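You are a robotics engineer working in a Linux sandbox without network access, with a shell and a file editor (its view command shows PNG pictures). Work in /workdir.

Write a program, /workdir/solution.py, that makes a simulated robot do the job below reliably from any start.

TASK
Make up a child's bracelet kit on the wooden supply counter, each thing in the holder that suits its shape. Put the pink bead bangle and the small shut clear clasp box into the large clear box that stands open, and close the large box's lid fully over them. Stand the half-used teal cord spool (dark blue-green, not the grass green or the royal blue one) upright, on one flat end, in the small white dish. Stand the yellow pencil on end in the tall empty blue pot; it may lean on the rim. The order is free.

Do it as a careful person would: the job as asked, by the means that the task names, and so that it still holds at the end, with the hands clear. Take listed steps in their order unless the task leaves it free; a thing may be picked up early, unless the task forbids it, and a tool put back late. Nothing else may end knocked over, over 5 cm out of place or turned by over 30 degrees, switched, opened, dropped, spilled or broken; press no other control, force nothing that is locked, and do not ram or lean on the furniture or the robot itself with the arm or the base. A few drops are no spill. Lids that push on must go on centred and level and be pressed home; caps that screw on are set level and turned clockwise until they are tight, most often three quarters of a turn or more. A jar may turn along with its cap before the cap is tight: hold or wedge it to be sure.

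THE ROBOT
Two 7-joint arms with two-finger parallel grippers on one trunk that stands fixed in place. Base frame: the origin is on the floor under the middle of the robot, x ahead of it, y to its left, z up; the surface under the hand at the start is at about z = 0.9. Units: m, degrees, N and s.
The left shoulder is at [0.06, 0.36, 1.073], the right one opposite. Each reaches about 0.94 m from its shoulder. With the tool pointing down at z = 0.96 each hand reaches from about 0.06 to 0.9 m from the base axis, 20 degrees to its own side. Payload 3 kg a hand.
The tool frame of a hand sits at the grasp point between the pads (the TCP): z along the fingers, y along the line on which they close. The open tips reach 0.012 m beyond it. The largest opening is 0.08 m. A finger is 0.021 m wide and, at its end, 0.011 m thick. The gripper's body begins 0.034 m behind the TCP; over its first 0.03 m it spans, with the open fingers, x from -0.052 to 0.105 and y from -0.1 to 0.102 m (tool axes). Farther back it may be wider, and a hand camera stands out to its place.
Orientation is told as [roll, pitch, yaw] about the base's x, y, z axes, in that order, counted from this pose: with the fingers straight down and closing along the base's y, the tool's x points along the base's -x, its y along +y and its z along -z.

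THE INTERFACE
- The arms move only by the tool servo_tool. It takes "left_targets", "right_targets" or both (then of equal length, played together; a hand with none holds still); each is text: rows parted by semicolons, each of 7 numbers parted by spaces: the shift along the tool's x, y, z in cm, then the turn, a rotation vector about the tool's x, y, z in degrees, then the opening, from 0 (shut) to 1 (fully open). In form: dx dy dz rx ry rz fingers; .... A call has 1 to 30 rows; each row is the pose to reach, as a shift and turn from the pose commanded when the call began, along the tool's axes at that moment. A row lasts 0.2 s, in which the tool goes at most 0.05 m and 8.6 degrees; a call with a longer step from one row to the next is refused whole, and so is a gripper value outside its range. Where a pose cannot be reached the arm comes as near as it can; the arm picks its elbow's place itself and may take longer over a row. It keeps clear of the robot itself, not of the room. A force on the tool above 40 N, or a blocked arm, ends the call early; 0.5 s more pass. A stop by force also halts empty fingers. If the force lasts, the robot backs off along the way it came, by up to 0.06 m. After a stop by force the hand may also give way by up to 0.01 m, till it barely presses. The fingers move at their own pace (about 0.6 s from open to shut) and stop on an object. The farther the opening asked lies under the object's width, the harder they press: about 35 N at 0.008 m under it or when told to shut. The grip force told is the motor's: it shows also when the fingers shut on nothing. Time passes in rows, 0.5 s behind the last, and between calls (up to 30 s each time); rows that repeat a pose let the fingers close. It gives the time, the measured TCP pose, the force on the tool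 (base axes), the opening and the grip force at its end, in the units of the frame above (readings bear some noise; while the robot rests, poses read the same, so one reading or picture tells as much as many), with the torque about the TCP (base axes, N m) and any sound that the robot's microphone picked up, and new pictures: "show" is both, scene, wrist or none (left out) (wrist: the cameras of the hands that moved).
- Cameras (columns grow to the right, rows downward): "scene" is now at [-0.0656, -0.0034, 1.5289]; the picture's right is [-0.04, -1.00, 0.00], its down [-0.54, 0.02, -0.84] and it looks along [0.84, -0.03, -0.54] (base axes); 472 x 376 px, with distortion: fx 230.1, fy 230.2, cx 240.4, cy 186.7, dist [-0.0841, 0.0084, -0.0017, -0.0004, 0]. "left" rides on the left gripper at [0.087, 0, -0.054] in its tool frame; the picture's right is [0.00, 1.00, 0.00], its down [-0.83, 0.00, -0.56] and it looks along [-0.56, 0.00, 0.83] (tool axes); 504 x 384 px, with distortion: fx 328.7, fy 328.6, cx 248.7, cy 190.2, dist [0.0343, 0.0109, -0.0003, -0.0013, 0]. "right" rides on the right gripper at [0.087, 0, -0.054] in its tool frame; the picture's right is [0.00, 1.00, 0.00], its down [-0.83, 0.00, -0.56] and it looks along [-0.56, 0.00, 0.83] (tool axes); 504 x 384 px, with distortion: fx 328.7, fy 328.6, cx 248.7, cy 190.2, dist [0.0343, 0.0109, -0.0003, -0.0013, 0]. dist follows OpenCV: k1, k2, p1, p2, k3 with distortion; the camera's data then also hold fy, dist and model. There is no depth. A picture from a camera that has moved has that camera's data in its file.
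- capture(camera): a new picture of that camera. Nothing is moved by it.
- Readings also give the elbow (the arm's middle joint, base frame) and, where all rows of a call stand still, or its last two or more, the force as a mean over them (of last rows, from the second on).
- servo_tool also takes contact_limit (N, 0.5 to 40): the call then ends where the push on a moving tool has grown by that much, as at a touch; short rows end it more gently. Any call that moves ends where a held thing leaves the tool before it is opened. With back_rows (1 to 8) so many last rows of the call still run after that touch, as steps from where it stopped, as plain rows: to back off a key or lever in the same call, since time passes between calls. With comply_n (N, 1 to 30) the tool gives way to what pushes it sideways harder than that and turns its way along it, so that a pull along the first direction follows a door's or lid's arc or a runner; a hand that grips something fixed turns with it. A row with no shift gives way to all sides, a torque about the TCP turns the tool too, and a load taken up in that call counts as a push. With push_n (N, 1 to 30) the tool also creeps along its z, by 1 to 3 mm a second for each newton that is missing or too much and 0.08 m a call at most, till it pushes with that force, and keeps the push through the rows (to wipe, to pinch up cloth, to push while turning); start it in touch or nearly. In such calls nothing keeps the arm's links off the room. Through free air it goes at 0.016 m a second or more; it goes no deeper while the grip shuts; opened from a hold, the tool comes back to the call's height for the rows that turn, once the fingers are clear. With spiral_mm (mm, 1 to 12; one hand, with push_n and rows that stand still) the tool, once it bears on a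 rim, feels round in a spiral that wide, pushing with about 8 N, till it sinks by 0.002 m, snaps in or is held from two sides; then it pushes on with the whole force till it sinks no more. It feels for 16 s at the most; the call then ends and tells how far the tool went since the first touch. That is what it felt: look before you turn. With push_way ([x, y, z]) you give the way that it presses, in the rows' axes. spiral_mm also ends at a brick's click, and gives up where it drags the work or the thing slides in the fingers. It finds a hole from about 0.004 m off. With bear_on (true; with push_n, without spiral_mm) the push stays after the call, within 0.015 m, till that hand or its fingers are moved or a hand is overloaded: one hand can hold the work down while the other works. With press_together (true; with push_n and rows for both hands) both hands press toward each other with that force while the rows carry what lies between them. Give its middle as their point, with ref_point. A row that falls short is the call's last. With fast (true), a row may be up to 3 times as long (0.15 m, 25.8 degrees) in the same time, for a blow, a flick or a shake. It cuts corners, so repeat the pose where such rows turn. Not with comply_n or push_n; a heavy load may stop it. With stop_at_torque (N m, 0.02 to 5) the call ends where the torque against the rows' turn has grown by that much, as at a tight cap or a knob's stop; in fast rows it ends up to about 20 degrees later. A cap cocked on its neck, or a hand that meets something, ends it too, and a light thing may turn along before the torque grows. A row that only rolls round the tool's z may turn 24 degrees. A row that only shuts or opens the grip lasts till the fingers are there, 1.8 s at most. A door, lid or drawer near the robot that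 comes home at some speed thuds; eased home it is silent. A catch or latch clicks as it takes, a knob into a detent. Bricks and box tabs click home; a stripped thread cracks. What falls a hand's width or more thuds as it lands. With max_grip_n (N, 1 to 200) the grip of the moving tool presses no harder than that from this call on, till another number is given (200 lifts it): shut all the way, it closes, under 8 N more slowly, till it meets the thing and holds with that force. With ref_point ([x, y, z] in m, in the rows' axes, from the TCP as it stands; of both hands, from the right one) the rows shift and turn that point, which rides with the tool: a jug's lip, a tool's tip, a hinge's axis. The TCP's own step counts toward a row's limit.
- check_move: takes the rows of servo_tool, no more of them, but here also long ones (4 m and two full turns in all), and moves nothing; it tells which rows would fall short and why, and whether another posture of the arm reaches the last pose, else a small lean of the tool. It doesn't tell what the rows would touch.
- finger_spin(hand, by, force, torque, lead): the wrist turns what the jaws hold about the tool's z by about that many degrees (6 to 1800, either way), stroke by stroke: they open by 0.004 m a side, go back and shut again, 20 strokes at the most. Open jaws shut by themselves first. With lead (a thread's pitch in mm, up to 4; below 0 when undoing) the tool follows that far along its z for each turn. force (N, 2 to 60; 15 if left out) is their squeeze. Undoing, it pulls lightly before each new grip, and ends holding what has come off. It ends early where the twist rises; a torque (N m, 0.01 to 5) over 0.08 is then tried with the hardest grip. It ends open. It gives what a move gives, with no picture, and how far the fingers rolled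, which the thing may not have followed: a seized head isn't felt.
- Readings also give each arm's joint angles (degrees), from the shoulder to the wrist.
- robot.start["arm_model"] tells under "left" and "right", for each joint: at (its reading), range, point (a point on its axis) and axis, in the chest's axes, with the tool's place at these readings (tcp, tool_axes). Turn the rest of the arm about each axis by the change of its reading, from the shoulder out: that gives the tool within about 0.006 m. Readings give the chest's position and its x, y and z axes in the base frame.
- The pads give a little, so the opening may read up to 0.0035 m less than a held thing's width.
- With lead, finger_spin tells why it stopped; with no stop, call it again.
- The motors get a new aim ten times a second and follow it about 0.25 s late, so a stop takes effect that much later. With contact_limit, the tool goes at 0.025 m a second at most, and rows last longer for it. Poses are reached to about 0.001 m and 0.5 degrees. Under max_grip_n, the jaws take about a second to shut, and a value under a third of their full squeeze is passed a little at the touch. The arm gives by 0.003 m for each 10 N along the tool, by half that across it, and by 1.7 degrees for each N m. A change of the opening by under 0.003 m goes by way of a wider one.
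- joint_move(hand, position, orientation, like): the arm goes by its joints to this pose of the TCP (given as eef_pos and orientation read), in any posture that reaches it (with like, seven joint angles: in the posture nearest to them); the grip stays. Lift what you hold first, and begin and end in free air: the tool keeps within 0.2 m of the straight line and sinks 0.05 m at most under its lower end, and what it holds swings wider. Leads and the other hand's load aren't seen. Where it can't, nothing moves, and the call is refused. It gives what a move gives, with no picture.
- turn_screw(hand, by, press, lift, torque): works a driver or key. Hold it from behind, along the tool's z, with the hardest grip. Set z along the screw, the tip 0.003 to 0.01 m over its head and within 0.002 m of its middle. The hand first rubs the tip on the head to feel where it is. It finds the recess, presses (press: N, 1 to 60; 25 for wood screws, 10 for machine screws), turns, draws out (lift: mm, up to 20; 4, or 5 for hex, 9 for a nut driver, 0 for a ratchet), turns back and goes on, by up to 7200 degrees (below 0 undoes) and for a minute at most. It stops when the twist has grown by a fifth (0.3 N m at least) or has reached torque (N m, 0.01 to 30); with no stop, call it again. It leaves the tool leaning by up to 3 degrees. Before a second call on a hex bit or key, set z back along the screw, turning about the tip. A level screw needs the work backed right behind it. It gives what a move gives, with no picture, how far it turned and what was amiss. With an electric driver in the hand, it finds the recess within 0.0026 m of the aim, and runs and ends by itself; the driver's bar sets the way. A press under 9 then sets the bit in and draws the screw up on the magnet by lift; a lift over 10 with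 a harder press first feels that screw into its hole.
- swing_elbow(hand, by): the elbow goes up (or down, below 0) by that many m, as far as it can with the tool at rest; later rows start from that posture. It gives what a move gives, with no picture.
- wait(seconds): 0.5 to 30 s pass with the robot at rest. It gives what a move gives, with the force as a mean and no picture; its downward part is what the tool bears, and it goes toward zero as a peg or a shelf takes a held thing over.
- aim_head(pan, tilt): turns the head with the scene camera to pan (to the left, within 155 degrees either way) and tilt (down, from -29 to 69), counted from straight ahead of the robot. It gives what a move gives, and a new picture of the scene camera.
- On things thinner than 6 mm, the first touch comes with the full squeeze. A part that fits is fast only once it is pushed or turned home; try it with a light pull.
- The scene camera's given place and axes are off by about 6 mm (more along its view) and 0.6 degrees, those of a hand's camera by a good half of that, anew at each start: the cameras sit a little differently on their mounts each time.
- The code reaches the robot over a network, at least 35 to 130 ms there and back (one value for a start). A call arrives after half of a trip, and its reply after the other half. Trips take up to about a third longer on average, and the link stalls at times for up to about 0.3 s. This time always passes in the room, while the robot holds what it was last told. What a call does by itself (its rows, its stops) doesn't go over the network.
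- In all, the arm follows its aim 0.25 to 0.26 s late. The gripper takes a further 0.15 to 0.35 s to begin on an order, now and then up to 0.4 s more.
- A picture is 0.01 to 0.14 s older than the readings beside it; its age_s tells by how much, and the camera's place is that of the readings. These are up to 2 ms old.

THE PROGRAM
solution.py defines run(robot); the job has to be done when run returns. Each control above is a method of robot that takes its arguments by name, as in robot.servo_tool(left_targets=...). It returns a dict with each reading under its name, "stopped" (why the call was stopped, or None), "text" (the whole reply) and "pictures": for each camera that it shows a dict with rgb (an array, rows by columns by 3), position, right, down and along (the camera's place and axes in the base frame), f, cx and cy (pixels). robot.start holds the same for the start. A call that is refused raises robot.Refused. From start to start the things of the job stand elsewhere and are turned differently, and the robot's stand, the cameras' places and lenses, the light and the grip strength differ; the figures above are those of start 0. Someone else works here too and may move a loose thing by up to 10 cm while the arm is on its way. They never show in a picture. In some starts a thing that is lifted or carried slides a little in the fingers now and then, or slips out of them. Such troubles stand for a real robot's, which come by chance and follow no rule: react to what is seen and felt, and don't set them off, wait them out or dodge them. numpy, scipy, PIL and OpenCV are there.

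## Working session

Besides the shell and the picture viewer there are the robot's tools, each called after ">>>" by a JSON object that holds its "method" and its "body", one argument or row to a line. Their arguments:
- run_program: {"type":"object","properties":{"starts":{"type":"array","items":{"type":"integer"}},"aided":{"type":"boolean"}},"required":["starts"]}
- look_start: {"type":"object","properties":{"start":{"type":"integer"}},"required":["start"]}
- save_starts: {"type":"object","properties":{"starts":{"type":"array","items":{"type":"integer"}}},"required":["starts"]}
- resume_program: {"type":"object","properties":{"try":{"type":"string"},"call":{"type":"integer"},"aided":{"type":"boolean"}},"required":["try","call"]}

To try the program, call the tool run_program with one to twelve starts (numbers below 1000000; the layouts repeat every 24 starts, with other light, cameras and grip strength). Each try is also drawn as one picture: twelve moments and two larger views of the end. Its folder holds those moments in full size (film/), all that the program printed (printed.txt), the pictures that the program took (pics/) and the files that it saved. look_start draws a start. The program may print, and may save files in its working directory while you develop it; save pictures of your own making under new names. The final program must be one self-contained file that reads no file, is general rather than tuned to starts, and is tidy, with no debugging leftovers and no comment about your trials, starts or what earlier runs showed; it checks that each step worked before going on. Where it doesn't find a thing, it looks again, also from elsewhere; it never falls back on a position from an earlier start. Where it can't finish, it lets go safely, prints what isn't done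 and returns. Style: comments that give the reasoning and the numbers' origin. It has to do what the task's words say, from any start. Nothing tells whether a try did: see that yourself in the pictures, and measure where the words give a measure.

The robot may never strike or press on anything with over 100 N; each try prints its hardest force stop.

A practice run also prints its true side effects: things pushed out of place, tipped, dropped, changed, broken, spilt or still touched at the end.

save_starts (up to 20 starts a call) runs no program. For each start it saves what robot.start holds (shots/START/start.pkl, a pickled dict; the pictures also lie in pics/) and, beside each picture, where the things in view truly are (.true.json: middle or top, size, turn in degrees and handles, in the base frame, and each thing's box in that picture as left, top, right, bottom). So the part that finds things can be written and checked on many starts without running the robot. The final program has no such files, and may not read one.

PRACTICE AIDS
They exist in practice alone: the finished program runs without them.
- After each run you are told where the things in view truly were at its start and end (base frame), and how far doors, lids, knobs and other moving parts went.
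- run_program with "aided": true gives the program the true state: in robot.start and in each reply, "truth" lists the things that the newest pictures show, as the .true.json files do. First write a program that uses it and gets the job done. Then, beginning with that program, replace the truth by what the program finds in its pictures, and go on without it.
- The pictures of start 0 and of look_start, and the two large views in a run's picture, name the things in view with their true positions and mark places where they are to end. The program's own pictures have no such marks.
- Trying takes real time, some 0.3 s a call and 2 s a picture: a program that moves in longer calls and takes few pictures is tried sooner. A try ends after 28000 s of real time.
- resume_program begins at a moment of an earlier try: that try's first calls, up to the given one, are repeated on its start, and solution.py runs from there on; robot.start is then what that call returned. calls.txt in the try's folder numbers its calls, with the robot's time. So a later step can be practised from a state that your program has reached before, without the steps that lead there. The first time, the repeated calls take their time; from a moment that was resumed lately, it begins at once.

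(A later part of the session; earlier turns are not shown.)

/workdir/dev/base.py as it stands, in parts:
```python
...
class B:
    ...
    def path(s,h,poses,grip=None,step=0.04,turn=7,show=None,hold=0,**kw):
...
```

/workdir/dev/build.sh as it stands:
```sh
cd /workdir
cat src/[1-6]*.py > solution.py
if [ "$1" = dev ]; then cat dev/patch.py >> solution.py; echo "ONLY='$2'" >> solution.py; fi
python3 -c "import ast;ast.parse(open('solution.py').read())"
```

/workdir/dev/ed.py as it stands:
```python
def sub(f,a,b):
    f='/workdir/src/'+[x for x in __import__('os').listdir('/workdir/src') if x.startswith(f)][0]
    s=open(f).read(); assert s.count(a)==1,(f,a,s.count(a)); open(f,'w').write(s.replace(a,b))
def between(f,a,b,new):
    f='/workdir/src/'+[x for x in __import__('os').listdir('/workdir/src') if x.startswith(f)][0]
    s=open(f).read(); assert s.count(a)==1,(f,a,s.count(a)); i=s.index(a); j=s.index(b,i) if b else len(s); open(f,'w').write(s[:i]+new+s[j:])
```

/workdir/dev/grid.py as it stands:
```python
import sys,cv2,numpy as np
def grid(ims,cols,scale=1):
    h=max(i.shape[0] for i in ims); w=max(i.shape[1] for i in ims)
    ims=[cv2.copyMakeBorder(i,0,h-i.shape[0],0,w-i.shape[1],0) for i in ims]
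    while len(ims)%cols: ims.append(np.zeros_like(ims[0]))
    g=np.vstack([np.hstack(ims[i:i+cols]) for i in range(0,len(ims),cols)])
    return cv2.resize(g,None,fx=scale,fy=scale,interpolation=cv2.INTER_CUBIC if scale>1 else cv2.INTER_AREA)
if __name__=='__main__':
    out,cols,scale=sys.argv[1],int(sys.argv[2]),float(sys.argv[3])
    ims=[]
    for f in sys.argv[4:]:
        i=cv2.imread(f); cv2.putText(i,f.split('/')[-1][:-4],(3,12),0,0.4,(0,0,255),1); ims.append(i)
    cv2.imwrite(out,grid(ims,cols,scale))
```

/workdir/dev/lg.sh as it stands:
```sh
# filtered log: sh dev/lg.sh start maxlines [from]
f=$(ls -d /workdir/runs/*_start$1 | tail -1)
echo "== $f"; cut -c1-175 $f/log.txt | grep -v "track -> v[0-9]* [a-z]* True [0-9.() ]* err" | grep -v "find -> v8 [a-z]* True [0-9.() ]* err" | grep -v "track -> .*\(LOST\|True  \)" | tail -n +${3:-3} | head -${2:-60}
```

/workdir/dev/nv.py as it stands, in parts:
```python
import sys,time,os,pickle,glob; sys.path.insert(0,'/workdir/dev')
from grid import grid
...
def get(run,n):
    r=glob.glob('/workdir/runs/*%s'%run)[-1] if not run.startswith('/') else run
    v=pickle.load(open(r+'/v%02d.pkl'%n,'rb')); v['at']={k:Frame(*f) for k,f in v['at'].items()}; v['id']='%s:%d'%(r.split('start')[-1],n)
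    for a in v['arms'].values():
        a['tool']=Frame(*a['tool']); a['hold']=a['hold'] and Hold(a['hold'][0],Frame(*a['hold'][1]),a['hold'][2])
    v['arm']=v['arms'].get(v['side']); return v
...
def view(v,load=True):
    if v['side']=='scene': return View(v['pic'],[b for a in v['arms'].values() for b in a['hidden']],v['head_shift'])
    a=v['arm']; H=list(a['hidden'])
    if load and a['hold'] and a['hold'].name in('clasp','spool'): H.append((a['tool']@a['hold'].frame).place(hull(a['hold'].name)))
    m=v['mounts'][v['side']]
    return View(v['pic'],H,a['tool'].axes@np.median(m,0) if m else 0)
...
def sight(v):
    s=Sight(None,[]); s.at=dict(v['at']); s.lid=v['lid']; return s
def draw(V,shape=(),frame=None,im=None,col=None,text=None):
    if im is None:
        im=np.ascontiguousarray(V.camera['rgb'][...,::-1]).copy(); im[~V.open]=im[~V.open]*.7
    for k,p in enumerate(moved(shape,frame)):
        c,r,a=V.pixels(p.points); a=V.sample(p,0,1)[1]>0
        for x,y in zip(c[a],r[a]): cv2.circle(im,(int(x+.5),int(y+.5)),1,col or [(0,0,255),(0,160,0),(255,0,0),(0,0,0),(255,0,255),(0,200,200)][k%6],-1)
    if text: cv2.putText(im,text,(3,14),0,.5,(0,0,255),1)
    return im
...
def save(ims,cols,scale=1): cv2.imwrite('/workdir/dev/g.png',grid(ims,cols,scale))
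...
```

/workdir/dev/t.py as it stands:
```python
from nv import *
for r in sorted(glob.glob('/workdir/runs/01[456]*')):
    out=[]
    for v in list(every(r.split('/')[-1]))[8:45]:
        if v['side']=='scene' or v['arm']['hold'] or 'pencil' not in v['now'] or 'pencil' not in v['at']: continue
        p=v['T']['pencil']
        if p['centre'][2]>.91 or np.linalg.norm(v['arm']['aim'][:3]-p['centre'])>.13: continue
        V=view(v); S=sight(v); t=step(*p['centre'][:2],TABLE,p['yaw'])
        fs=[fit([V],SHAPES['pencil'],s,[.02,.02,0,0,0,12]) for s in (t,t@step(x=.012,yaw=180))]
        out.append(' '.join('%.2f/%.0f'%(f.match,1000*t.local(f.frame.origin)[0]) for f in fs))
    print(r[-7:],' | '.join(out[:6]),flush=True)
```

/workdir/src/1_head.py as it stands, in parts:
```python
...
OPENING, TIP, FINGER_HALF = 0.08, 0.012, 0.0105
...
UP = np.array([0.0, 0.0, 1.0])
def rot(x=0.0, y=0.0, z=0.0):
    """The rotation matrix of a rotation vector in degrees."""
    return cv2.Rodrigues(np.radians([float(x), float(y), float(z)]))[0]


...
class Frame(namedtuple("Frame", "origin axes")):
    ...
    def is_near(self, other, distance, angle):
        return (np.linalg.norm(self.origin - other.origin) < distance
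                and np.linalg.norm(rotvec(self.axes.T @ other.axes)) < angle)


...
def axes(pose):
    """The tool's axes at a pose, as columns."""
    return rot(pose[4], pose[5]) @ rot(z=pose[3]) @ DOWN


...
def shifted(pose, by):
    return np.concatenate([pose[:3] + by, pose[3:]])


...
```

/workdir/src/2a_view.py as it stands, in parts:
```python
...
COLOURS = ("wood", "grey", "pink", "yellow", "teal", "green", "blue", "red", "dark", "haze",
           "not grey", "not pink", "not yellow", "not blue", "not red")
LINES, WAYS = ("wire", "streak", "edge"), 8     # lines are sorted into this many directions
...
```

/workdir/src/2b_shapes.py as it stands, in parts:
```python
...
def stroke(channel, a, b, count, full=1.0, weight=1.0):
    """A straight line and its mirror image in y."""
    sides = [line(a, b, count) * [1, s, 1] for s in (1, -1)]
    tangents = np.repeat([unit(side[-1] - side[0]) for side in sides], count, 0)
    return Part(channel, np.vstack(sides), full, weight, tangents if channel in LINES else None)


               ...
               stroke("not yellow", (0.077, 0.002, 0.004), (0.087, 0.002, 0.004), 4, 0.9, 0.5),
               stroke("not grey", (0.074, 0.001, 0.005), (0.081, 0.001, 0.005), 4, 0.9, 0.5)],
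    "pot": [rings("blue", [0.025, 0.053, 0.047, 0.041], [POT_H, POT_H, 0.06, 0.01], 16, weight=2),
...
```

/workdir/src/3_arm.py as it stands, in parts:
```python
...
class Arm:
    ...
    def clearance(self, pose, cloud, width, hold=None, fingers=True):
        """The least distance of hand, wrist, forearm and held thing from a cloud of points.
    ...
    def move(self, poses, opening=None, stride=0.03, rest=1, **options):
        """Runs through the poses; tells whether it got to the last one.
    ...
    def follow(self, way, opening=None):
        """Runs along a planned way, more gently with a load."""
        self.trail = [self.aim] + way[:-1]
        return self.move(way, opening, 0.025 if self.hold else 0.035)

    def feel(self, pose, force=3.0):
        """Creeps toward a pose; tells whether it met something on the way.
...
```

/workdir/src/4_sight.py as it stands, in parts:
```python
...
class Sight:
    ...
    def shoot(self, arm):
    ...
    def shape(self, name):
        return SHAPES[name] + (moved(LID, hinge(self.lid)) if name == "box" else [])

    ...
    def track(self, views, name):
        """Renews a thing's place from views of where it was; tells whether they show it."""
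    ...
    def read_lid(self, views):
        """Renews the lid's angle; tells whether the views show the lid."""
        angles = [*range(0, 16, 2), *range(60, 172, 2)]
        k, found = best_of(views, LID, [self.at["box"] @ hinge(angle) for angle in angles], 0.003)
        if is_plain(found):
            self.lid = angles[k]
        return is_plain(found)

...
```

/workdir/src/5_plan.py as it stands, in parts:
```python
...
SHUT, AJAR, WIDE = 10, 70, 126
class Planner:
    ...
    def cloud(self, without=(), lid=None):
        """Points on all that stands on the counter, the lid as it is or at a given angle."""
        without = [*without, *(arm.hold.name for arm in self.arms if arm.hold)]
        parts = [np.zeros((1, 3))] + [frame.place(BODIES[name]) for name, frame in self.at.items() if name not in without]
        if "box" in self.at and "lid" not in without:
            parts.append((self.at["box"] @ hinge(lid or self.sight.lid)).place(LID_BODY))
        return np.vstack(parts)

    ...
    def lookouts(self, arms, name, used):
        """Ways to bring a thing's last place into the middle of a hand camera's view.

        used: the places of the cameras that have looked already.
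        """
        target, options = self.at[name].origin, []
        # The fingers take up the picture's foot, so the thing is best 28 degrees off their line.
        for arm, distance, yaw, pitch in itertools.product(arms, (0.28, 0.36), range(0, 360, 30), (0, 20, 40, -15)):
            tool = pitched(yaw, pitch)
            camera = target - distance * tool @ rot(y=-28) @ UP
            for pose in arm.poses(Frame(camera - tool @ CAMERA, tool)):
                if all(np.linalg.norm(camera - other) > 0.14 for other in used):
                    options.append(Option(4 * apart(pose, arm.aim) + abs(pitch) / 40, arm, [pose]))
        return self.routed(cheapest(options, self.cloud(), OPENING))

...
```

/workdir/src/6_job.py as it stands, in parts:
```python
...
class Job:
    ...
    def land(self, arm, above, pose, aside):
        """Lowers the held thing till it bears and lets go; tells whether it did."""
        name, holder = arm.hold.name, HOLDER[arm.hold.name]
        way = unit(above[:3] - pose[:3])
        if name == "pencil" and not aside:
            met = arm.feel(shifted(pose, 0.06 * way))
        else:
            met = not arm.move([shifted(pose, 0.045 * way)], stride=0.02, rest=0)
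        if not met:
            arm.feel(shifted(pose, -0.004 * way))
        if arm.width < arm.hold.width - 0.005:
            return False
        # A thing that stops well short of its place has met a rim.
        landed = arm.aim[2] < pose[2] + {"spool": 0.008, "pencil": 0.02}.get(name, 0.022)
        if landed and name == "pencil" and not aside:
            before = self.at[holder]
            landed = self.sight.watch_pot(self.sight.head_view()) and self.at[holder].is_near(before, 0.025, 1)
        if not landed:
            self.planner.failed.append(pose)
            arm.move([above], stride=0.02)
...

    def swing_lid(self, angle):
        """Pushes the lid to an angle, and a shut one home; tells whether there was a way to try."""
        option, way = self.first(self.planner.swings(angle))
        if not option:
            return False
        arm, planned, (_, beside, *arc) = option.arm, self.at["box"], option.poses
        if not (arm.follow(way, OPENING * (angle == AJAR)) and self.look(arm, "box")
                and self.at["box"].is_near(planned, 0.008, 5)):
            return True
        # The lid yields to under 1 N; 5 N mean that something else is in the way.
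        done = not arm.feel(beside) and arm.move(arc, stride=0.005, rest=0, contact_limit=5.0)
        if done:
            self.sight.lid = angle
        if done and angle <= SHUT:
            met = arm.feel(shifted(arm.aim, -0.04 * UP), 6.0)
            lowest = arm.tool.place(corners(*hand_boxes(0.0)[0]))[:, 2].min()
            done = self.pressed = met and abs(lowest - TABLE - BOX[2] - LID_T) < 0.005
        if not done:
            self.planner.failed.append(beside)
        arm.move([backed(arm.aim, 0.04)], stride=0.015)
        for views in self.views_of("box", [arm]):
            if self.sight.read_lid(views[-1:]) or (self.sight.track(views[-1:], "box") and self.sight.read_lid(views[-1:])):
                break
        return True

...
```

>>> {"method": "run_program", "body": {
  "starts": [96,97,98,99,100,101,107,108],
  "aided": true
}}

```text
start 96: the program ran to its end; ended at 305 s after 148 calls; force stops 0; side effects: none; picture: runs/017_start96/film.png
truly, at the start (base frame, m): bead bangle middle [0.449, -0.299, 0.904], turned 1.0 degrees; card box middle [0.612, -0.178, 0.918], turned -170.0 degrees; clasp box middle [0.49, -0.419, 0.904], turned -37.0 degrees; card box lid middle [0.623, -0.245, 0.991], turned to 100.1 degrees (shut 0.0, open 170.0); half-used cord spool middle [0.613, 0.183, 0.923], turned 7.0 degrees; sorting dish middle [0.768, -0.035, 0.916], turned -143.0 degrees; pencil middle [0.507, 0.142, 0.904], turned 77.0 degrees; spare tool pot middle [0.61, 0.291, 0.955], turned -81.0 degrees; bead jar lid middle [0.8, 0.21, 0.994], turned -90.0 degrees; bead jar middle [0.8, 0.21, 0.949], turned -90.0 degrees; spray bottle trigger middle [0.814, -0.304, 1.125], turned to -0.0 degrees (shut 0.0, open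 20.0); clasp box lid middle [0.49, -0.419, 0.912], turned to -0.0 degrees (shut 0.0, open 170.0); lobster clasp middle [0.516, -0.424, 0.903], turned -50.0 degrees; lobster clasp middle [0.509, -0.433, 0.903], turned 135.0 degrees; lobster clasp middle [0.503, -0.443, 0.903], turned -28.0 degrees; bead tub middle [0.825, 0.325, 0.92], turned -90.0 degrees
truly, at the end (base frame, m): bead bangle middle [0.58, -0.171, 0.906], turned -65.0 degrees; card box middle [0.612, -0.177, 0.918], turned -171.0 degrees; clasp box middle [0.658, -0.16, 0.906], turned -81.0 degrees; card box lid middle [0.612, -0.177, 0.939], turned to -0.0 degrees (shut 0.0, open 170.0); half-used cord spool middle [0.767, -0.034, 0.927], turned 5.0 degrees; sorting dish middle [0.768, -0.035, 0.916], turned -143.0 degrees; pencil middle [0.564, 0.289, 0.987], turned -6.0 degrees; spare tool pot middle [0.61, 0.291, 0.955], turned -81.0 degrees; microfibre cloth middle [0.557, -0.582, 0.903]
truly, parts that move: card box lid turns from 0 (shut) to 170 (open) degrees: 100.1 at the start, -0 to 100.2 on the way, -0 at the end; spray bottle trigger turns from 0 (shut) to 20 (open) degrees: -0 at the start, -0 to -0 on the way, -0 at the end; clasp box lid turns from 0 (shut) to 170 (open) degrees: -0 at the start, -0 to -0 on the way, 0 at the end; top supply unit drawer slides from 0 (shut) to 475 (open) mm: 0 at the start, 0 to 0 on the way, 0 at the end; second supply unit drawer slides from 0 (shut) to 475 (open) mm: 0 at the start, 0 to 0 on the way, 0 at the end
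The kit is made up.

start 97: the program ran to its end; ended at 336 s after 161 calls; force stops 0; side effects: none; picture: runs/017_start97/film.png
truly, at the start (base frame, m): bead bangle middle [0.605, -0.344, 0.904], turned -52.0 degrees; card box middle [0.854, -0.135, 0.918], turned 95.0 degrees; clasp box middle [0.578, -0.201, 0.904], turned 149.0 degrees; card box lid middle [0.786, -0.141, 0.991], turned to 100.1 degrees (shut 0.0, open 170.0); half-used cord spool middle [0.567, -0.052, 0.923], turned -147.0 degrees; sorting dish middle [0.727, -0.117, 0.916], turned -3.0 degrees; pencil middle [0.496, 0.208, 0.904], turned 73.0 degrees; spare tool pot middle [0.689, 0.266, 0.955], turned -5.0 degrees; spray bottle trigger middle [0.864, -0.304, 1.125], turned to -0.0 degrees (shut 0.0, open 20.0); clasp box lid middle [0.578, -0.201, 0.912], turned to -0.0 degrees (shut 0.0, open 170.0); lobster clasp middle [0.552, -0.199, 0.903], turned 134.0 degrees; lobster clasp middle [0.558, -0.189, 0.903], turned -40.0 degrees; lobster clasp middle [0.563, -0.18, 0.903], turned 158.0 degrees; bead jar lid middle [0.85, 0.21, 0.994], turned -90.0 degrees; bead jar middle [0.85, 0.21, 0.949], turned -90.0 degrees
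truly, at the end (base frame, m): card box middle [0.855, -0.135, 0.918], turned 95.0 degrees; clasp box middle [0.86, -0.087, 0.906], turned -174.0 degrees; card box lid middle [0.855, -0.135, 0.939], turned to -0.0 degrees (shut 0.0, open 170.0); half-used cord spool middle [0.681, -0.037, 0.927], turned -141.0 degrees; sorting dish middle [0.68, -0.036, 0.916], turned -5.0 degrees; pencil middle [0.724, 0.301, 0.989], turned -140.0 degrees; spare tool pot middle [0.689, 0.266, 0.955], turned -5.0 degrees
truly, parts that move: card box lid turns from 0 (shut) to 170 (open) degrees: 100.1 at the start, -0 to 125.9 on the way, -0 at the end; spray bottle trigger turns from 0 (shut) to 20 (open) degrees: -0 at the start, -0 to -0 on the way, -0 at the end; clasp box lid turns from 0 (shut) to 170 (open) degrees: -0 at the start, -0 to -0 on the way, -0 at the end; top supply unit drawer slides from 0 (shut) to 475 (open) mm: 0 at the start, 0 to 0 on the way, 0 at the end; second supply unit drawer slides from 0 (shut) to 475 (open) mm: 0 at the start, 0 to 0 on the way, 0 at the end; dial turns from 0 (shut) to 355 (open) degrees: 0 at the start, 0 to 0 on the way, 0 at the end
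The kit is made up.

start 98: the program ran to its end; ended at 287 s after 134 calls; force stops 0; side effects: none; picture: runs/017_start98/film.png
truly, at the start (base frame, m): bead bangle middle [0.717, -0.194, 0.904], turned -27.0 degrees; card box middle [0.538, -0.014, 0.918], turned 25.0 degrees; clasp box middle [0.648, -0.389, 0.904], turned 61.0 degrees; card box lid middle [0.509, 0.048, 0.991], turned to 100.1 degrees (shut 0.0, open 170.0); half-used cord spool middle [0.684, 0.063, 0.923], turned -96.0 degrees; sorting dish middle [0.791, -0.07, 0.916], turned 114.0 degrees; pencil middle [0.467, 0.198, 0.904], turned 75.0 degrees; spare tool pot middle [0.668, 0.25, 0.955], turned 114.0 degrees; spray bottle trigger middle [0.814, -0.354, 1.125], turned to -0.0 degrees (shut 0.0, open 20.0); spray bottle middle [0.82, -0.39, 1.035], turned -80.0 degrees; clasp box lid middle [0.648, -0.39, 0.912], turned to -0.0 degrees (shut 0.0, open 170.0); lobster clasp middle [0.65, -0.363, 0.903], turned 47.0 degrees; lobster clasp middle [0.659, -0.369, 0.903], turned -127.0 degrees; lobster clasp middle [0.669, -0.373, 0.903], turned 69.0 degrees; bead jar lid middle [0.8, 0.16, 0.994], turned -90.0 degrees
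truly, at the end (base frame, m): bead bangle middle [0.512, -0.036, 0.906], turned -3.0 degrees; card box middle [0.538, -0.014, 0.918], turned 25.0 degrees; clasp box middle [0.583, -0.004, 0.906], turned 115.0 degrees; card box lid middle [0.538, -0.014, 0.939], turned to -0.0 degrees (shut 0.0, open 170.0); half-used cord spool middle [0.788, -0.069, 0.927], turned -97.0 degrees; sorting dish middle [0.791, -0.07, 0.916], turned 114.0 degrees; pencil middle [0.702, 0.282, 0.988], turned 44.0 degrees; spare tool pot middle [0.667, 0.25, 0.955], turned 115.0 degrees
truly, parts that move: card box lid turns from 0 (shut) to 170 (open) degrees: 100.1 at the start, -0 to 100.2 on the way, -0 at the end; spray bottle trigger turns from 0 (shut) to 20 (open) degrees: -0 at the start, -0 to -0 on the way, -0 at the end; clasp box lid turns from 0 (shut) to 170 (open) degrees: -0 at the start, -0 to -0 on the way, -0 at the end; top supply unit drawer slides from 0 (shut) to 475 (open) mm: 0 at the start, 0 to 0 on the way, 0 at the end; second supply unit drawer slides from 0 (shut) to 475 (open) mm: 0 at the start, 0 to 0 on the way, 0 at the end; dial turns from 0 (shut) to 355 (open) degrees: 0 at the start, 0 to 0 on the way, 0 at the end; pendant press lever turns from 0 (shut) to 17 (open) degrees: -0 at the start, -0 to -0 on the way, -0 at the end
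The kit is made up.

start 99: the program ran to its end; ended at 280 s after 135 calls; force stops 0; side effects: none; picture: runs/017_start99/film.png
truly, at the start (base frame, m): bead bangle middle [0.542, -0.359, 0.904], turned -104.0 degrees; card box middle [0.763, -0.093, 0.918], turned -49.0 degrees; clasp box middle [0.654, -0.352, 0.904], turned 125.0 degrees; card box lid middle [0.815, -0.049, 0.991], turned to 100.1 degrees (shut 0.0, open 170.0); half-used cord spool middle [0.506, -0.014, 0.923], turned -84.0 degrees; sorting dish middle [0.783, 0.087, 0.916], turned -131.0 degrees; pencil middle [0.521, 0.131, 0.904], turned -133.0 degrees; spare tool pot middle [0.547, 0.325, 0.955], turned -96.0 degrees; spray bottle trigger middle [0.864, -0.304, 1.125], turned to -0.0 degrees (shut 0.0, open 20.0); lobster clasp middle [0.631, -0.339, 0.903], turned 111.0 degrees; lobster clasp middle [0.64, -0.333, 0.903], turned -62.0 degrees; clasp box lid middle [0.654, -0.352, 0.912], turned to -0.0 degrees (shut 0.0, open 170.0); lobster clasp middle [0.649, -0.327, 0.903], turned 133.0 degrees
truly, at the end (base frame, m): bead bangle middle [0.734, -0.075, 0.906], turned -140.0 degrees; card box middle [0.762, -0.093, 0.918], turned -49.0 degrees; clasp box middle [0.786, -0.134, 0.906], turned -139.0 degrees; card box lid middle [0.762, -0.093, 0.939], turned to -0.0 degrees (shut 0.0, open 170.0); half-used cord spool middle [0.784, 0.088, 0.927], turned -93.0 degrees; sorting dish middle [0.783, 0.087, 0.916], turned -131.0 degrees; pencil middle [0.5, 0.326, 0.988], turned 179.0 degrees; spare tool pot middle [0.547, 0.325, 0.955], turned -96.0 degrees
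truly, parts that move: card box lid turns from 0 (shut) to 170 (open) degrees: 100.1 at the start, -0 to 100.2 on the way, -0 at the end; spray bottle trigger turns from 0 (shut) to 20 (open) degrees: -0 at the start, -0 to -0 on the way, -0 at the end; clasp box lid turns from 0 (shut) to 170 (open) degrees: -0 at the start, -0 to -0 on the way, -0 at the end; top supply unit drawer slides from 0 (shut) to 475 (open) mm: 0 at the start, 0 to 0 on the way, 0 at the end; supply cupboard door turns from 0 (shut) to 108 (open) degrees: 0 at the start, 0 to 0 on the way, 0 at the end; second supply unit drawer slides from 0 (shut) to 475 (open) mm: 0 at the start, 0 to 0 on the way, 0 at the end
The kit is made up.

start 100: the program ran to its end; ended at 308 s after 143 calls; force stops 0; side effects: none; picture: runs/017_start100/film.png
truly, at the start (base frame, m): bead bangle middle [0.458, -0.31, 0.904], turned -70.0 degrees; card box middle [0.678, -0.002, 0.918], turned 162.0 degrees; clasp box middle [0.666, -0.162, 0.904], turned -53.0 degrees; card box lid middle [0.656, -0.067, 0.991], turned to 100.1 degrees (shut 0.0, open 170.0); half-used cord spool middle [0.658, 0.325, 0.923], turned 98.0 degrees; sorting dish middle [0.686, 0.205, 0.916], turned -173.0 degrees; pencil middle [0.509, 0.04, 0.904], turned -102.0 degrees; spare tool pot middle [0.5, 0.333, 0.955], turned 19.0 degrees; spray bottle trigger middle [0.814, -0.304, 1.125], turned to -0.0 degrees (shut 0.0, open 20.0); clasp box lid middle [0.665, -0.162, 0.912], turned to -0.0 degrees (shut 0.0, open 170.0); lobster clasp middle [0.671, -0.189, 0.903], turned -43.0 degrees; lobster clasp middle [0.68, -0.181, 0.903], turned 119.0 degrees; lobster clasp middle [0.691, -0.174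, 0.903], turned -68.0 degrees; bead jar lid middle [0.8, 0.21, 0.994], turned -90.0 degrees; spray bottle middle [0.82, -0.34, 1.035], turned -80.0 degrees
truly, at the end (base frame, m): bead bangle middle [0.65, 0.015, 0.906], turned -83.0 degrees; card box middle [0.678, -0.002, 0.918], turned 162.0 degrees; clasp box middle [0.726, -0.008, 0.906], turned -109.0 degrees; card box lid middle [0.678, -0.002, 0.939], turned to 0.1 degrees (shut 0.0, open 170.0); half-used cord spool middle [0.687, 0.205, 0.927], turned 116.0 degrees; sorting dish middle [0.686, 0.205, 0.916], turned -173.0 degrees; pencil middle [0.51, 0.343, 0.968], turned -136.0 degrees; spare tool pot middle [0.5, 0.333, 0.955], turned 19.0 degrees; microfibre cloth middle [0.557, -0.582, 0.903]
truly, parts that move: card box lid turns from 0 (shut) to 170 (open) degrees: 100.1 at the start, 0.1 to 100.1 on the way, 0.1 at the end; spray bottle trigger turns from 0 (shut) to 20 (open) degrees: -0 at the start, -0 to -0 on the way, -0 at the end; clasp box lid turns from 0 (shut) to 170 (open) degrees: -0 at the start, -0 to -0 on the way, -0 at the end; top supply unit drawer slides from 0 (shut) to 475 (open) mm: 0 at the start, 0 to 0 on the way, 0 at the end; second supply unit drawer slides from 0 (shut) to 475 (open) mm: 0 at the start, 0 to 0 on the way, 0 at the end
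The kit is made up.

start 101: the program ran to its end; ended at 282 s after 136 calls; force stops 0; side effects: none; picture: runs/017_start101/film.png
truly, at the start (base frame, m): bead bangle middle [0.539, -0.188, 0.904], turned -5.0 degrees; card box middle [0.739, -0.062, 0.918], turned -57.0 degrees; clasp box middle [0.655, -0.246, 0.904], turned 99.0 degrees; card box lid middle [0.797, -0.025, 0.991], turned to 100.1 degrees (shut 0.0, open 170.0); half-used cord spool middle [0.776, 0.086, 0.923], turned 173.0 degrees; sorting dish middle [0.65, 0.109, 0.916], turned 86.0 degrees; pencil middle [0.585, 0.21, 0.904], turned 13.0 degrees; spare tool pot middle [0.673, 0.332, 0.955], turned 129.0 degrees; lobster clasp middle [0.64, -0.224, 0.903], turned 84.0 degrees; clasp box lid middle [0.655, -0.246, 0.912], turned to -0.0 degrees (shut 0.0, open 170.0); lobster clasp middle [0.662, -0.221, 0.903], turned 107.0 degrees; bead jar lid middle [0.85, 0.26, 0.994], turned -90.0 degrees; bead jar middle [0.85, 0.26, 0.949], turned -90.0 degrees
truly, at the end (base frame, m): bead bangle middle [0.713, -0.043, 0.906], turned -61.0 degrees; card box middle [0.738, -0.062, 0.918], turned -57.0 degrees; clasp box middle [0.756, -0.105, 0.906], turned 33.0 degrees; card box lid middle [0.739, -0.062, 0.939], turned to -0.0 degrees (shut 0.0, open 170.0); half-used cord spool middle [0.651, 0.108, 0.927], turned 175.0 degrees; sorting dish middle [0.65, 0.109, 0.916], turned 86.0 degrees; pencil middle [0.674, 0.281, 0.99], turned 89.0 degrees; spare tool pot middle [0.673, 0.33, 0.955], turned 129.0 degrees
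truly, parts that move: card box lid turns from 0 (shut) to 170 (open) degrees: 100.1 at the start, -0 to 100.2 on the way, -0 at the end; clasp box lid turns from 0 (shut) to 170 (open) degrees: -0 at the start, -0 to -0 on the way, -0 at the end; spray bottle trigger turns from 0 (shut) to 20 (open) degrees: -0 at the start, -0 to -0 on the way, -0 at the end; top supply unit drawer slides from 0 (shut) to 475 (open) mm: 0 at the start, 0 to 0 on the way, 0 at the end; second supply unit drawer slides from 0 (shut) to 475 (open) mm: 0 at the start, 0 to 0 on the way, 0 at the end
The kit is made up.

start 107: the program ran to its end; ended at 397 s after 202 calls; force stops 0; side effects: none; picture: runs/017_start107/film.png
truly, at the start (base frame, m): bead bangle middle [0.677, -0.34, 0.904], turned -106.0 degrees; card box middle [0.799, -0.134, 0.918], turned -89.0 degrees; clasp box middle [0.694, -0.214, 0.904], turned -60.0 degrees; card box lid middle [0.867, -0.133, 0.991], turned to 100.1 degrees (shut 0.0, open 170.0); half-used cord spool middle [0.613, 0.091, 0.923], turned -95.0 degrees; sorting dish middle [0.856, 0.054, 0.916], turned 179.0 degrees; pencil middle [0.541, 0.228, 0.904], turned 83.0 degrees; spare tool pot middle [0.688, 0.236, 0.955], turned -9.0 degrees; bead jar lid middle [0.9, 0.21, 0.994], turned -90.0 degrees; bead jar middle [0.9, 0.21, 0.949], turned -90.0 degrees; clasp box lid middle [0.694, -0.214, 0.912], turned to -0.0 degrees (shut 0.0, open 170.0)
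truly, at the end (base frame, m): bead bangle middle [0.788, -0.166, 0.906], turned -105.0 degrees; card box middle [0.798, -0.134, 0.918], turned -89.0 degrees; clasp box middle [0.791, -0.087, 0.906], turned 0.0 degrees; card box lid middle [0.799, -0.134, 0.939], turned to -0.0 degrees (shut 0.0, open 170.0); half-used cord spool middle [0.858, 0.054, 0.927], turned -136.0 degrees; sorting dish middle [0.856, 0.054, 0.916], turned 179.0 degrees; pencil middle [0.642, 0.237, 0.987], turned 1.0 degrees; spare tool pot middle [0.688, 0.236, 0.955], turned -9.0 degrees
truly, parts that move: card box lid turns from 0 (shut) to 170 (open) degrees: 100.1 at the start, -0 to 100.2 on the way, -0 at the end; clasp box lid turns from 0 (shut) to 170 (open) degrees: -0 at the start, -0 to -0 on the way, -0 at the end; spray bottle trigger turns from 0 (shut) to 20 (open) degrees: -0 at the start, -0 to -0 on the way, -0 at the end; top supply unit drawer slides from 0 (shut) to 475 (open) mm: 0 at the start, 0 to 0 on the way, 0 at the end; second supply unit drawer slides from 0 (shut) to 475 (open) mm: 0 at the start, 0 to 0 on the way, 0 at the end
The kit is made up.

start 108: the program ran to its end; ended at 329 s after 138 calls; force stops 0; side effects: none; picture: runs/017_start108/film.png
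truly, at the start (base frame, m): bead bangle middle [0.53, -0.414, 0.904], turned 134.0 degrees; card box middle [0.808, -0.189, 0.918], turned -12.0 degrees; clasp box middle [0.56, -0.123, 0.904], turned -89.0 degrees; card box lid middle [0.823, -0.122, 0.991], turned to 100.1 degrees (shut 0.0, open 170.0); half-used cord spool middle [0.447, 0.132, 0.923], turned -57.0 degrees; sorting dish middle [0.73, 0.042, 0.916], turned 18.0 degrees; pencil middle [0.527, 0.156, 0.904], turned -75.0 degrees; spare tool pot middle [0.656, 0.182, 0.955], turned 79.0 degrees; spray bottle trigger middle [0.814, -0.304, 1.125], turned to -0.0 degrees (shut 0.0, open 20.0); spray bottle middle [0.82, -0.34, 1.035], turned -80.0 degrees; lobster clasp middle [0.572, -0.146, 0.903], turned -104.0 degrees; lobster clasp middle [0.56, -0.147, 0.903], turned 84.0 degrees; lobster clasp middle [0.549, -0.147, 0.903], turned -81.0 degrees; bead jar lid middle [0.8, 0.21, 0.994], turned -90.0 degrees; clasp box lid middle [0.56, -0.123, 0.912], turned to -0.0 degrees (shut 0.0, open 170.0)
truly, at the end (base frame, m): bead bangle middle [0.784, -0.192, 0.914], turned 140.0 degrees; card box middle [0.818, -0.192, 0.918], turned -12.0 degrees; clasp box middle [0.829, -0.199, 0.906], turned -116.0 degrees; card box lid middle [0.818, -0.192, 0.939], turned to -0.0 degrees (shut 0.0, open 170.0); half-used cord spool middle [0.729, 0.043, 0.927], turned -60.0 degrees; sorting dish middle [0.73, 0.042, 0.916], turned 18.0 degrees; pencil middle [0.66, 0.194, 0.968], turned -101.0 degrees; spare tool pot middle [0.658, 0.18, 0.955], turned 78.0 degrees; microfibre cloth middle [0.557, -0.582, 0.903]
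truly, parts that move: card box lid turns from 0 (shut) to 170 (open) degrees: 100.1 at the start, -0 to 100.8 on the way, -0 at the end; spray bottle trigger turns from 0 (shut) to 20 (open) degrees: -0 at the start, -0 to -0 on the way, -0 at the end; clasp box lid turns from 0 (shut) to 170 (open) degrees: -0 at the start, -0 to -0 on the way, -0 at the end; top supply unit drawer slides from 0 (shut) to 475 (open) mm: 0 at the start, 0 to 0 on the way, 0 at the end; second supply unit drawer slides from 0 (shut) to 475 (open) mm: 0 at the start, 0 to 0 on the way, 0 at the end
The kit is made up.
```

```bash
cd /workdir; sed -i 's/| tail -n/| grep -v "feel -> True left [3-6]" | grep -v "read_hold -> v[0-9]* [0-9.() ]* slide .0. 0. 0.. turn .0. 0. 0.. err" | grep -v "\\(take\\|land\\) -> True" | tail -n/' dev/lg.sh; sh dev/lg.sh 108 60 | cut -c1-140; sh dev/lg.sh 107 45 | cut -c1-140; sh dev/lg.sh 100 60 | tail -12 | cut -c1-140
```

```text
== /workdir/runs/017_start108
 20  25   choose -> clasp right  [ 0.56  -0.123  0.913 90.103  0.     0.   ] cpu 20
 34  81   land [ 0.814 -0.196  0.915 63.503  0.     0.   ] 
 47 112    feel -> False left 0.4 mm 
 48 116     ~~ card box [0.808, -0.189, 0.918] [0.818, -0.192, 0.918] -12.0 0
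 48 116     ~~ clasp box [0.816, -0.195, 0.906] [0.829, -0.199, 0.906] -116.0 0
 48 116    feel -> True left 27.4 mm 
 52 121   make_room -> room -0.018 
 53 121   choose -> bangle right  [ 0.555 -0.428  0.913 60.     0.     0.   ] cpu 41
 68 191   land [ 0.81  -0.205  0.94  63.863  0.     0.   ] 
 70 198    feel -> False left 0.3 mm 
 75 205  swing_lid 10
 79 216   feel -> False left 1.4 mm 
 81 226   SOUND heard: thud
 82 231   feel -> True left 14.4 mm 
 88 239   read_lid -> v20 True 0 1.40(0.97) 1.40(0.97) true -0.0 
 88 239  swing_lid -> pressed True lid 0 
 90 244   choose -> spool left  [   0.449    0.132    0.944 -105.       0.       0.   ] 
 96 255    feel -> False left 0.6 mm 
103 265   land [   0.729    0.042    0.947 -108.       0.       0.   ] 
110 277   choose -> pencil left  [  0.512   0.214   0.916 -75.684 -23.255  -5.935] 
125 302   land [  0.658   0.221   1.05  -90.     55.     -0.   ] 
126 309    feel -> False left 0.3 mm 
127 315    feel -> False left 0.4 mm 
131 320   seek pencil
134 322     find -> v29 pencil False 0.44(0.97) 1.07(0.97) LOST 
137 326     find -> v30 pencil False 0.42(0.97) 1.11(0.97) LOST 
137 326     find -> v30 pencil True 0.60(1.00) 1.07(0.97) 1.11(0.97) 1.09(1.00) err -1 -2 °0 tilt 51/49 
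138 329  END cpu 125
== /workdir/runs/017_start107
 20  26   choose -> clasp right ASIDE [ 0.694 -0.214  0.913 28.905  0.     0.   ] 
 34  74   land [ 0.62  -0.16   0.913 90.481  0.     0.   ] ASIDE
 41  86   choose -> clasp right  [ 0.618 -0.161  0.913  0.35   0.     0.   ] 
 55 116   land [ 0.789 -0.126  0.915  0.33   0.     0.   ] 
 66 144    feel -> False left 0.6 mm 
 67 151     ~~ clasp box [0.791, -0.125, 0.906] [0.791, -0.087, 0.906] 0.0 0
 67 151    feel -> False left 0.4 mm 
 70 153   make_room -> room 0.025 
 71 153   choose -> bangle right  [ 0.677 -0.311  0.913  0.     0.     0.   ] 
 79 169    ~~ bead bangle [0.677, -0.34, 0.904] [0.677, -0.334, 0.904] -105.0 0
 85 177   land [ 0.788 -0.138  0.915  0.353  0.     0.   ] 
 91 188  swing_lid 10
 94 195    find -> v23 box False 0.53(0.92) 0.51(0.93) 0.52(0.88) 0.42(0.93) 0.41(0.95) 0.40(0.88) LOST 
 94 195  swing_lid -> pressed False lid 102 
 94 195  seek box
 97 199  swing_lid 10
100 203    find -> v25 box False 0.50(0.92) 0.49(0.93) 0.53(0.84) 0.51(0.88) 0.44(0.88) 0.40(0.95) LOST 
100 203  swing_lid -> pressed False lid 102 
100 203  seek box
103 206  swing_lid 10
106 210    find -> v27 box False 0.51(0.93) 0.51(0.94) 0.53(0.88) 0.42(0.97) 0.42(0.93) 0.41(0.95) LOST 
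106 210  swing_lid -> pressed False lid 102 
106 210  seek box
109 214  swing_lid 10
112 218    find -> v29 box False 0.55(0.93) 0.58(0.86) 0.53(0.92) 0.52(0.88) 0.41(0.95) 0.42(0.93) LOST 
112 218  swing_lid -> pressed False lid 102 
112 218  seek box
115 222  swing_lid 10
118 226    find -> v31 box False 0.50(0.92) 0.49(0.93) 0.52(0.87) 0.41(0.93) 0.43(0.88) 0.39(0.95) LOST 
118 226  swing_lid -> pressed False lid 102 
120 232   choose -> spool left  [  0.614   0.091   0.944  30.     11.    -19.053] 
126 243    feel -> False left 0.6 mm 
133 254   land [  0.856   0.054   0.949 -12.     -4.574 -21.519] 
140 267   choose -> pencil left  [  0.534   0.17    0.916 -97.686  23.784  -3.21 ] 
155 294   land [  0.633   0.249   1.047 -87.125 -66.158 -17.158] 
156 300    feel -> False left 0.3 mm 
161 311   seek pencil
164 314     find -> v40 pencil False 0.59(0.97) 1.11(0.97) LOST 
167 317     find -> v41 pencil False 0.31(0.97) 0.43(0.97) 0.92(0.52) LOST 
167 317     find -> v41 pencil False 0.51(1.00) 1.11(0.97) 0.43(0.97) 0.52(1.00) 0.51(1.00) 0.50(1.00) 0.43(1.00) LOST 
170 324     find -> v42 pencil False 0.31(0.97) 0.41(0.97) LOST 
170 324     find -> v42 pencil False 0.43(1.01) 1.11(0.97) 0.43(0.97) 0.41(0.97) 0.45(1.01) 0.43(1.01) 0.42(1.01) LOST 
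170 324   survey 
188 351     find -> v50 box True 0.99(1.01) err -1 -0 °-0 tilt 0/0 
188 351     find -> v50 dish True 1.00(1.01) err 1 -0 °0 tilt 0/0 
111 249   ~~ pencil [0.509, 0.04, 0.904] [0.57, 0.098, 0.904] -100.0 0
112 249    find -> v26 pencil True 0.70(0.75) 1.04(0.77) err -3 -4 °1 tilt 0/0 
114 252   choose -> pencil left  [  0.576   0.154   0.915 -98.594 -11.865   1.793] 
127 276   read_hold -> v29  slide [0. 0. 0.] turn [0. 0. 0.] !! err 9 9 °-0 tilt 79/66 
129 277   land [   0.527    0.364    1.049 -135.      47.376  -47.376] 
130 284    feel -> False left 0.1 mm 
131 290    feel -> False left 0.5 mm 
135 294   seek pencil
138 298     find -> v31 pencil False 0.52(0.97) 1.11(0.97) LOST 
141 300     find -> v32 pencil False 0.33(0.97) 1.11(0.97) LOST 
141 300     find -> v32 pencil True 0.45(1.00) 1.11(0.97) 1.11(0.97) 1.11(1.00) err -1 -3 °2 tilt 49/48 
143 308  END cpu 72
```

```bash
cd /workdir; python3 - <<'E'
import sys; sys.path.insert(0,'/workdir/dev')
from ed import *
sub('2a','"not grey", "not pink"','"not pink"')
sub('2b','''stroke("not grey", (0.074, 0.001, 0.005), (0.081, 0.001, 0.005), 4, 0.9, 0.5)]''','''stroke("wood", (0.089, 0.001, 0.004), (0.097, 0.001, 0.004), 4, 0.8, 0.5)]''')
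E
sed -i "s/01\[456\]/01[67]/" dev/t.py; cd dev; OMP_NUM_THREADS=1 python3 t.py; cat > t2.py <<'E'
from nv import *
ims=[]
for r,n in (('start107',23),('start108',13),('start108',14),('start107',41),('start107',42),('start107',40)):
    v=get(r,n); V=view(v); S=sight(v); print(r,n,v['arm']['aim'],v['at']['box'].origin,v['at']['box'].yaw)
    ims.append(draw(V,S.shape('box') if n<30 else [],v['at']['box'],text=v['id']))
save(ims,3)
E
python3 t2.py
```

```text
start72 1.07/-0 1.02/11 | 1.07/-1 1.01/16
start73 1.07/-2 1.02/9 | 1.07/-4 1.01/8 | 1.07/-2 1.01/10 | 1.07/-3 1.03/8 | 1.06/-1 1.00/11
start74 1.05/-3 0.91/13 | 1.04/-6 0.97/24 | 1.07/-1 1.02/13 | 1.06/-2 1.00/6 | 1.06/-1 1.00/9 | 1.07/1 0.88/12
start75 1.06/-7 0.89/15 | 1.04/-5 0.85/11
start76 1.02/-1 0.99/7 | 1.04/-1 0.98/12
start77 1.08/3 0.85/14 | 1.08/4 0.83/17 | 1.08/3 0.84/14 | 1.07/3 0.82/15
start78 1.05/-3 0.84/22 | 1.03/-5 0.83/15
start79 1.05/-1 1.03/10 | 1.06/-2 1.00/10
start80 0.99/2 0.99/15 | 0.99/-2 0.99/16
start81 1.07/-2 1.02/16 | 1.07/-2 1.02/18 | 1.02/20 1.01/26 | 1.04/0 0.99/8
tart100 1.04/1 0.84/-8 | 1.08/4 0.84/17 | 1.07/5 0.82/16
tart101 1.08/2 0.84/14 | 1.07/4 0.83/14
tart107 1.07/-3 1.02/9 | 1.07/-2 1.01/6
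tart108 1.06/3 0.82/23 | 1.07/5 0.84/16 | 1.05/6 0.78/19
start96 1.06/2 0.87/14 | 1.07/-2 1.02/10 | 1.04/-1 1.01/8 | 1.07/-3 1.02/9 | 1.07/-3 1.03/9 | 1.07/-3 1.02/15
start97 1.06/0 1.02/11 | 1.06/1 0.99/8
start98 1.07/2 0.88/14 | 1.07/-0 0.89/14
start99 1.04/0 1.00/12 | 1.05/1 0.98/15
start107 23 [  0.898  -0.199   1.068 -22.877   7.157 -23.003] [ 0.799 -0.134  0.9  ] -89.56594989709063
start108 13 [ 0.767 -0.185  0.964 67.52  -1.28  -6.772] [ 0.807 -0.189  0.9  ] -12.46077610119155
start108 14 [ 0.784 -0.19   0.978 67.54  -1.709 -6.759] [ 0.806 -0.19   0.9  ] -12.57172958554202
start107 41 [  0.576   0.274   1.255 -30.05   -0.093  -0.061] [ 0.799 -0.134  0.9  ] -89.10856588236085
start107 42 [ 0.576  0.191  1.255 30.1    0.043  0.025] [ 0.799 -0.134  0.9  ] -89.10856588236085
start107 40 [  0.649   0.277   1.184 -90.      0.05    0.1  ] [ 0.799 -0.134  0.9  ] -89.10856588236085
```

View /workdir/dev/g.png

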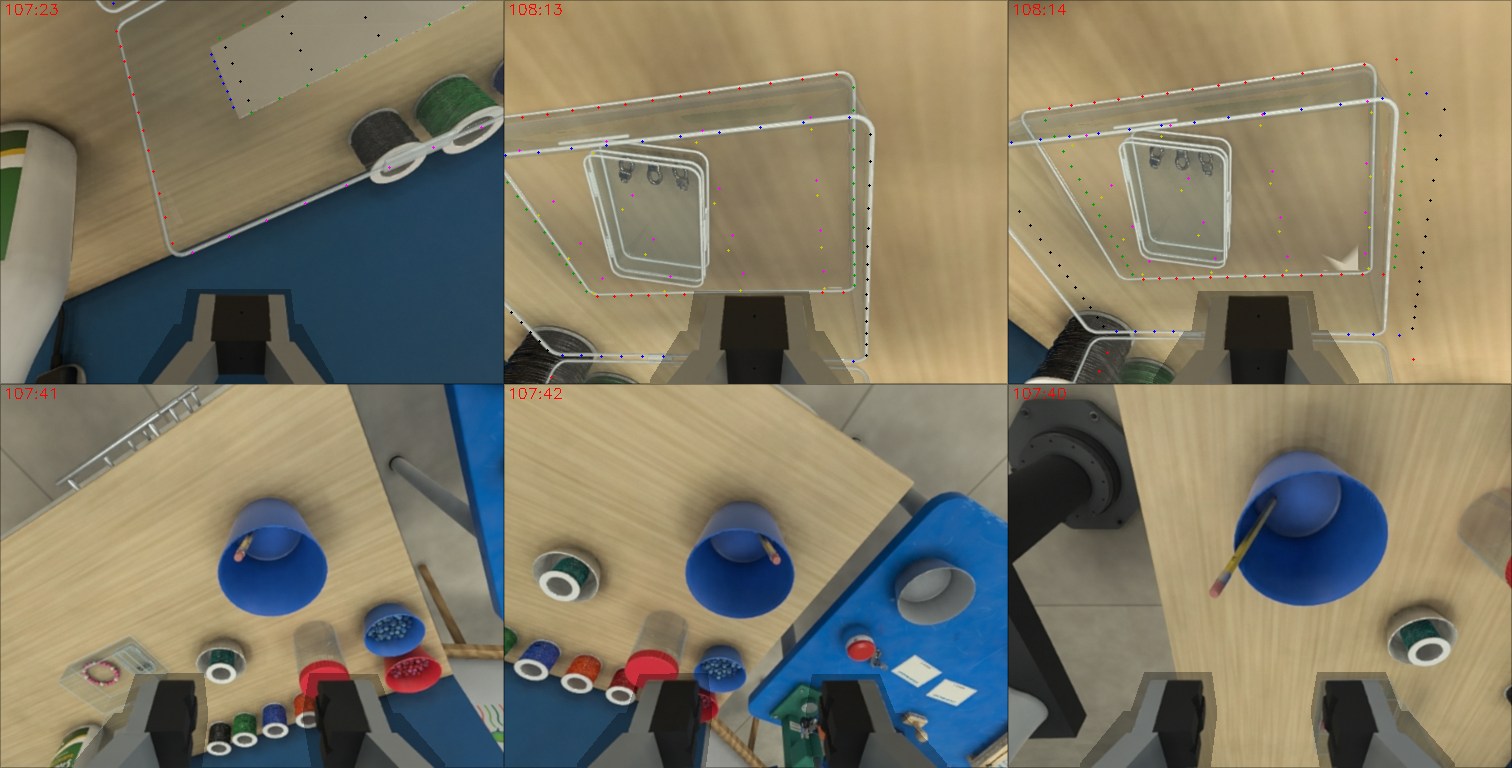

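```bash
cd /workdir; python3 - <<'E'
import sys; sys.path.insert(0,'/workdir/dev')
from ed import *
between('6','        arm, planned, (_, beside, *arc) = option.arm','        if done:\n            self.sight.lid = angle','''        arm, (_, beside, *arc) = option.arm, option.poses
        # The lid yields to under 1 N; 5 N mean that something else is in the way.
        ready = arm.follow(way, OPENING * (angle == AJAR)) and self.lid_is_there(arm)
        done = ready and not arm.feel(beside) and arm.move(arc, stride=0.005, rest=0, contact_limit=5.0)
''')
sub('6','''    def swing_lid(self''','''    def lid_is_there(self, arm):
        """Whether the hand's camera shows the lid, or else its box, where it was last seen."""
        views, box, lid = [self.sight.view(self.sight.shoot(arm))], self.at["box"], self.sight.lid
        return ((self.sight.read_lid(views) and abs(self.sight.lid - lid) < 5)
                or (self.sight.track(views, "box") and self.at["box"].is_near(box, 0.008, 5)))

    def swing_lid(self''')
sub('5','''            camera = target - distance * tool @ rot(y=-28) @ UP
''','''            sight_line = tool @ rot(y=-28) @ UP
            camera = target - distance * sight_line
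            if name == "pencil" and abs(sight_line @ self.at[name].axes[:, 0]) > 0.9:
                continue                  # it would be seen end on
''')
between('6','''        if name == "pencil" and not aside:
            met = arm.feel''','        if arm.width < arm.hold.width - 0.005:\n            return False','''        below = shifted(pose, -0.004 * way)
        if name == "pencil" and not aside:
            # Its length under the fingers may be 1 cm less than was seen.
            deeper = shifted(below, -0.012 * UP)
            if arm.clearance(deeper, self.planner.cloud(), arm.width) > 0.003:
                below = deeper
            met = arm.feel(shifted(pose, 0.06 * way))
        else:
            met = not arm.move([shifted(pose, 0.045 * way)], stride=0.02, rest=0)
        if not met:
            arm.feel(below)
''')
E
grep -n "def swing_lid" -A26 src/6_job.py; sh dev/build.sh
```

```text
313:    def swing_lid(self, angle):
314-        """Pushes the lid to an angle, and a shut one home; tells whether there was a way to try."""
315-        option, way = self.first(self.planner.swings(angle))
316-        if not option:
317-            return False
318-        arm, (_, beside, *arc) = option.arm, option.poses
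319-        # The lid yields to under 1 N; 5 N mean that something else is in the way.
320-        ready = arm.follow(way, OPENING * (angle == AJAR)) and self.lid_is_there(arm)
321-        done = ready and not arm.feel(beside) and arm.move(arc, stride=0.005, rest=0, contact_limit=5.0)
322-        if done:
323-            self.sight.lid = angle
324-        if done and angle <= SHUT:
325-            met = arm.feel(shifted(arm.aim, -0.04 * UP), 6.0)
326-            lowest = arm.tool.place(corners(*hand_boxes(0.0)[0]))[:, 2].min()
327-            done = self.pressed = met and abs(lowest - TABLE - BOX[2] - LID_T) < 0.005
328-        if not done:
329-            self.planner.failed.append(beside)
330-        arm.move([backed(arm.aim, 0.04)], stride=0.015)
331-        for views in self.views_of("box", [arm]):
332-            if self.sight.read_lid(views[-1:]) or (self.sight.track(views[-1:], "box") and self.sight.read_lid(views[-1:])):
333-                break
334-        return True
335-
336-    def shut_lid(self):
337-        for _ in range(5):
338-            if self.is_done("lid") or not (self.is_done("clasp") and self.is_done("bangle") and self.locate("box")):
339-                return
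```

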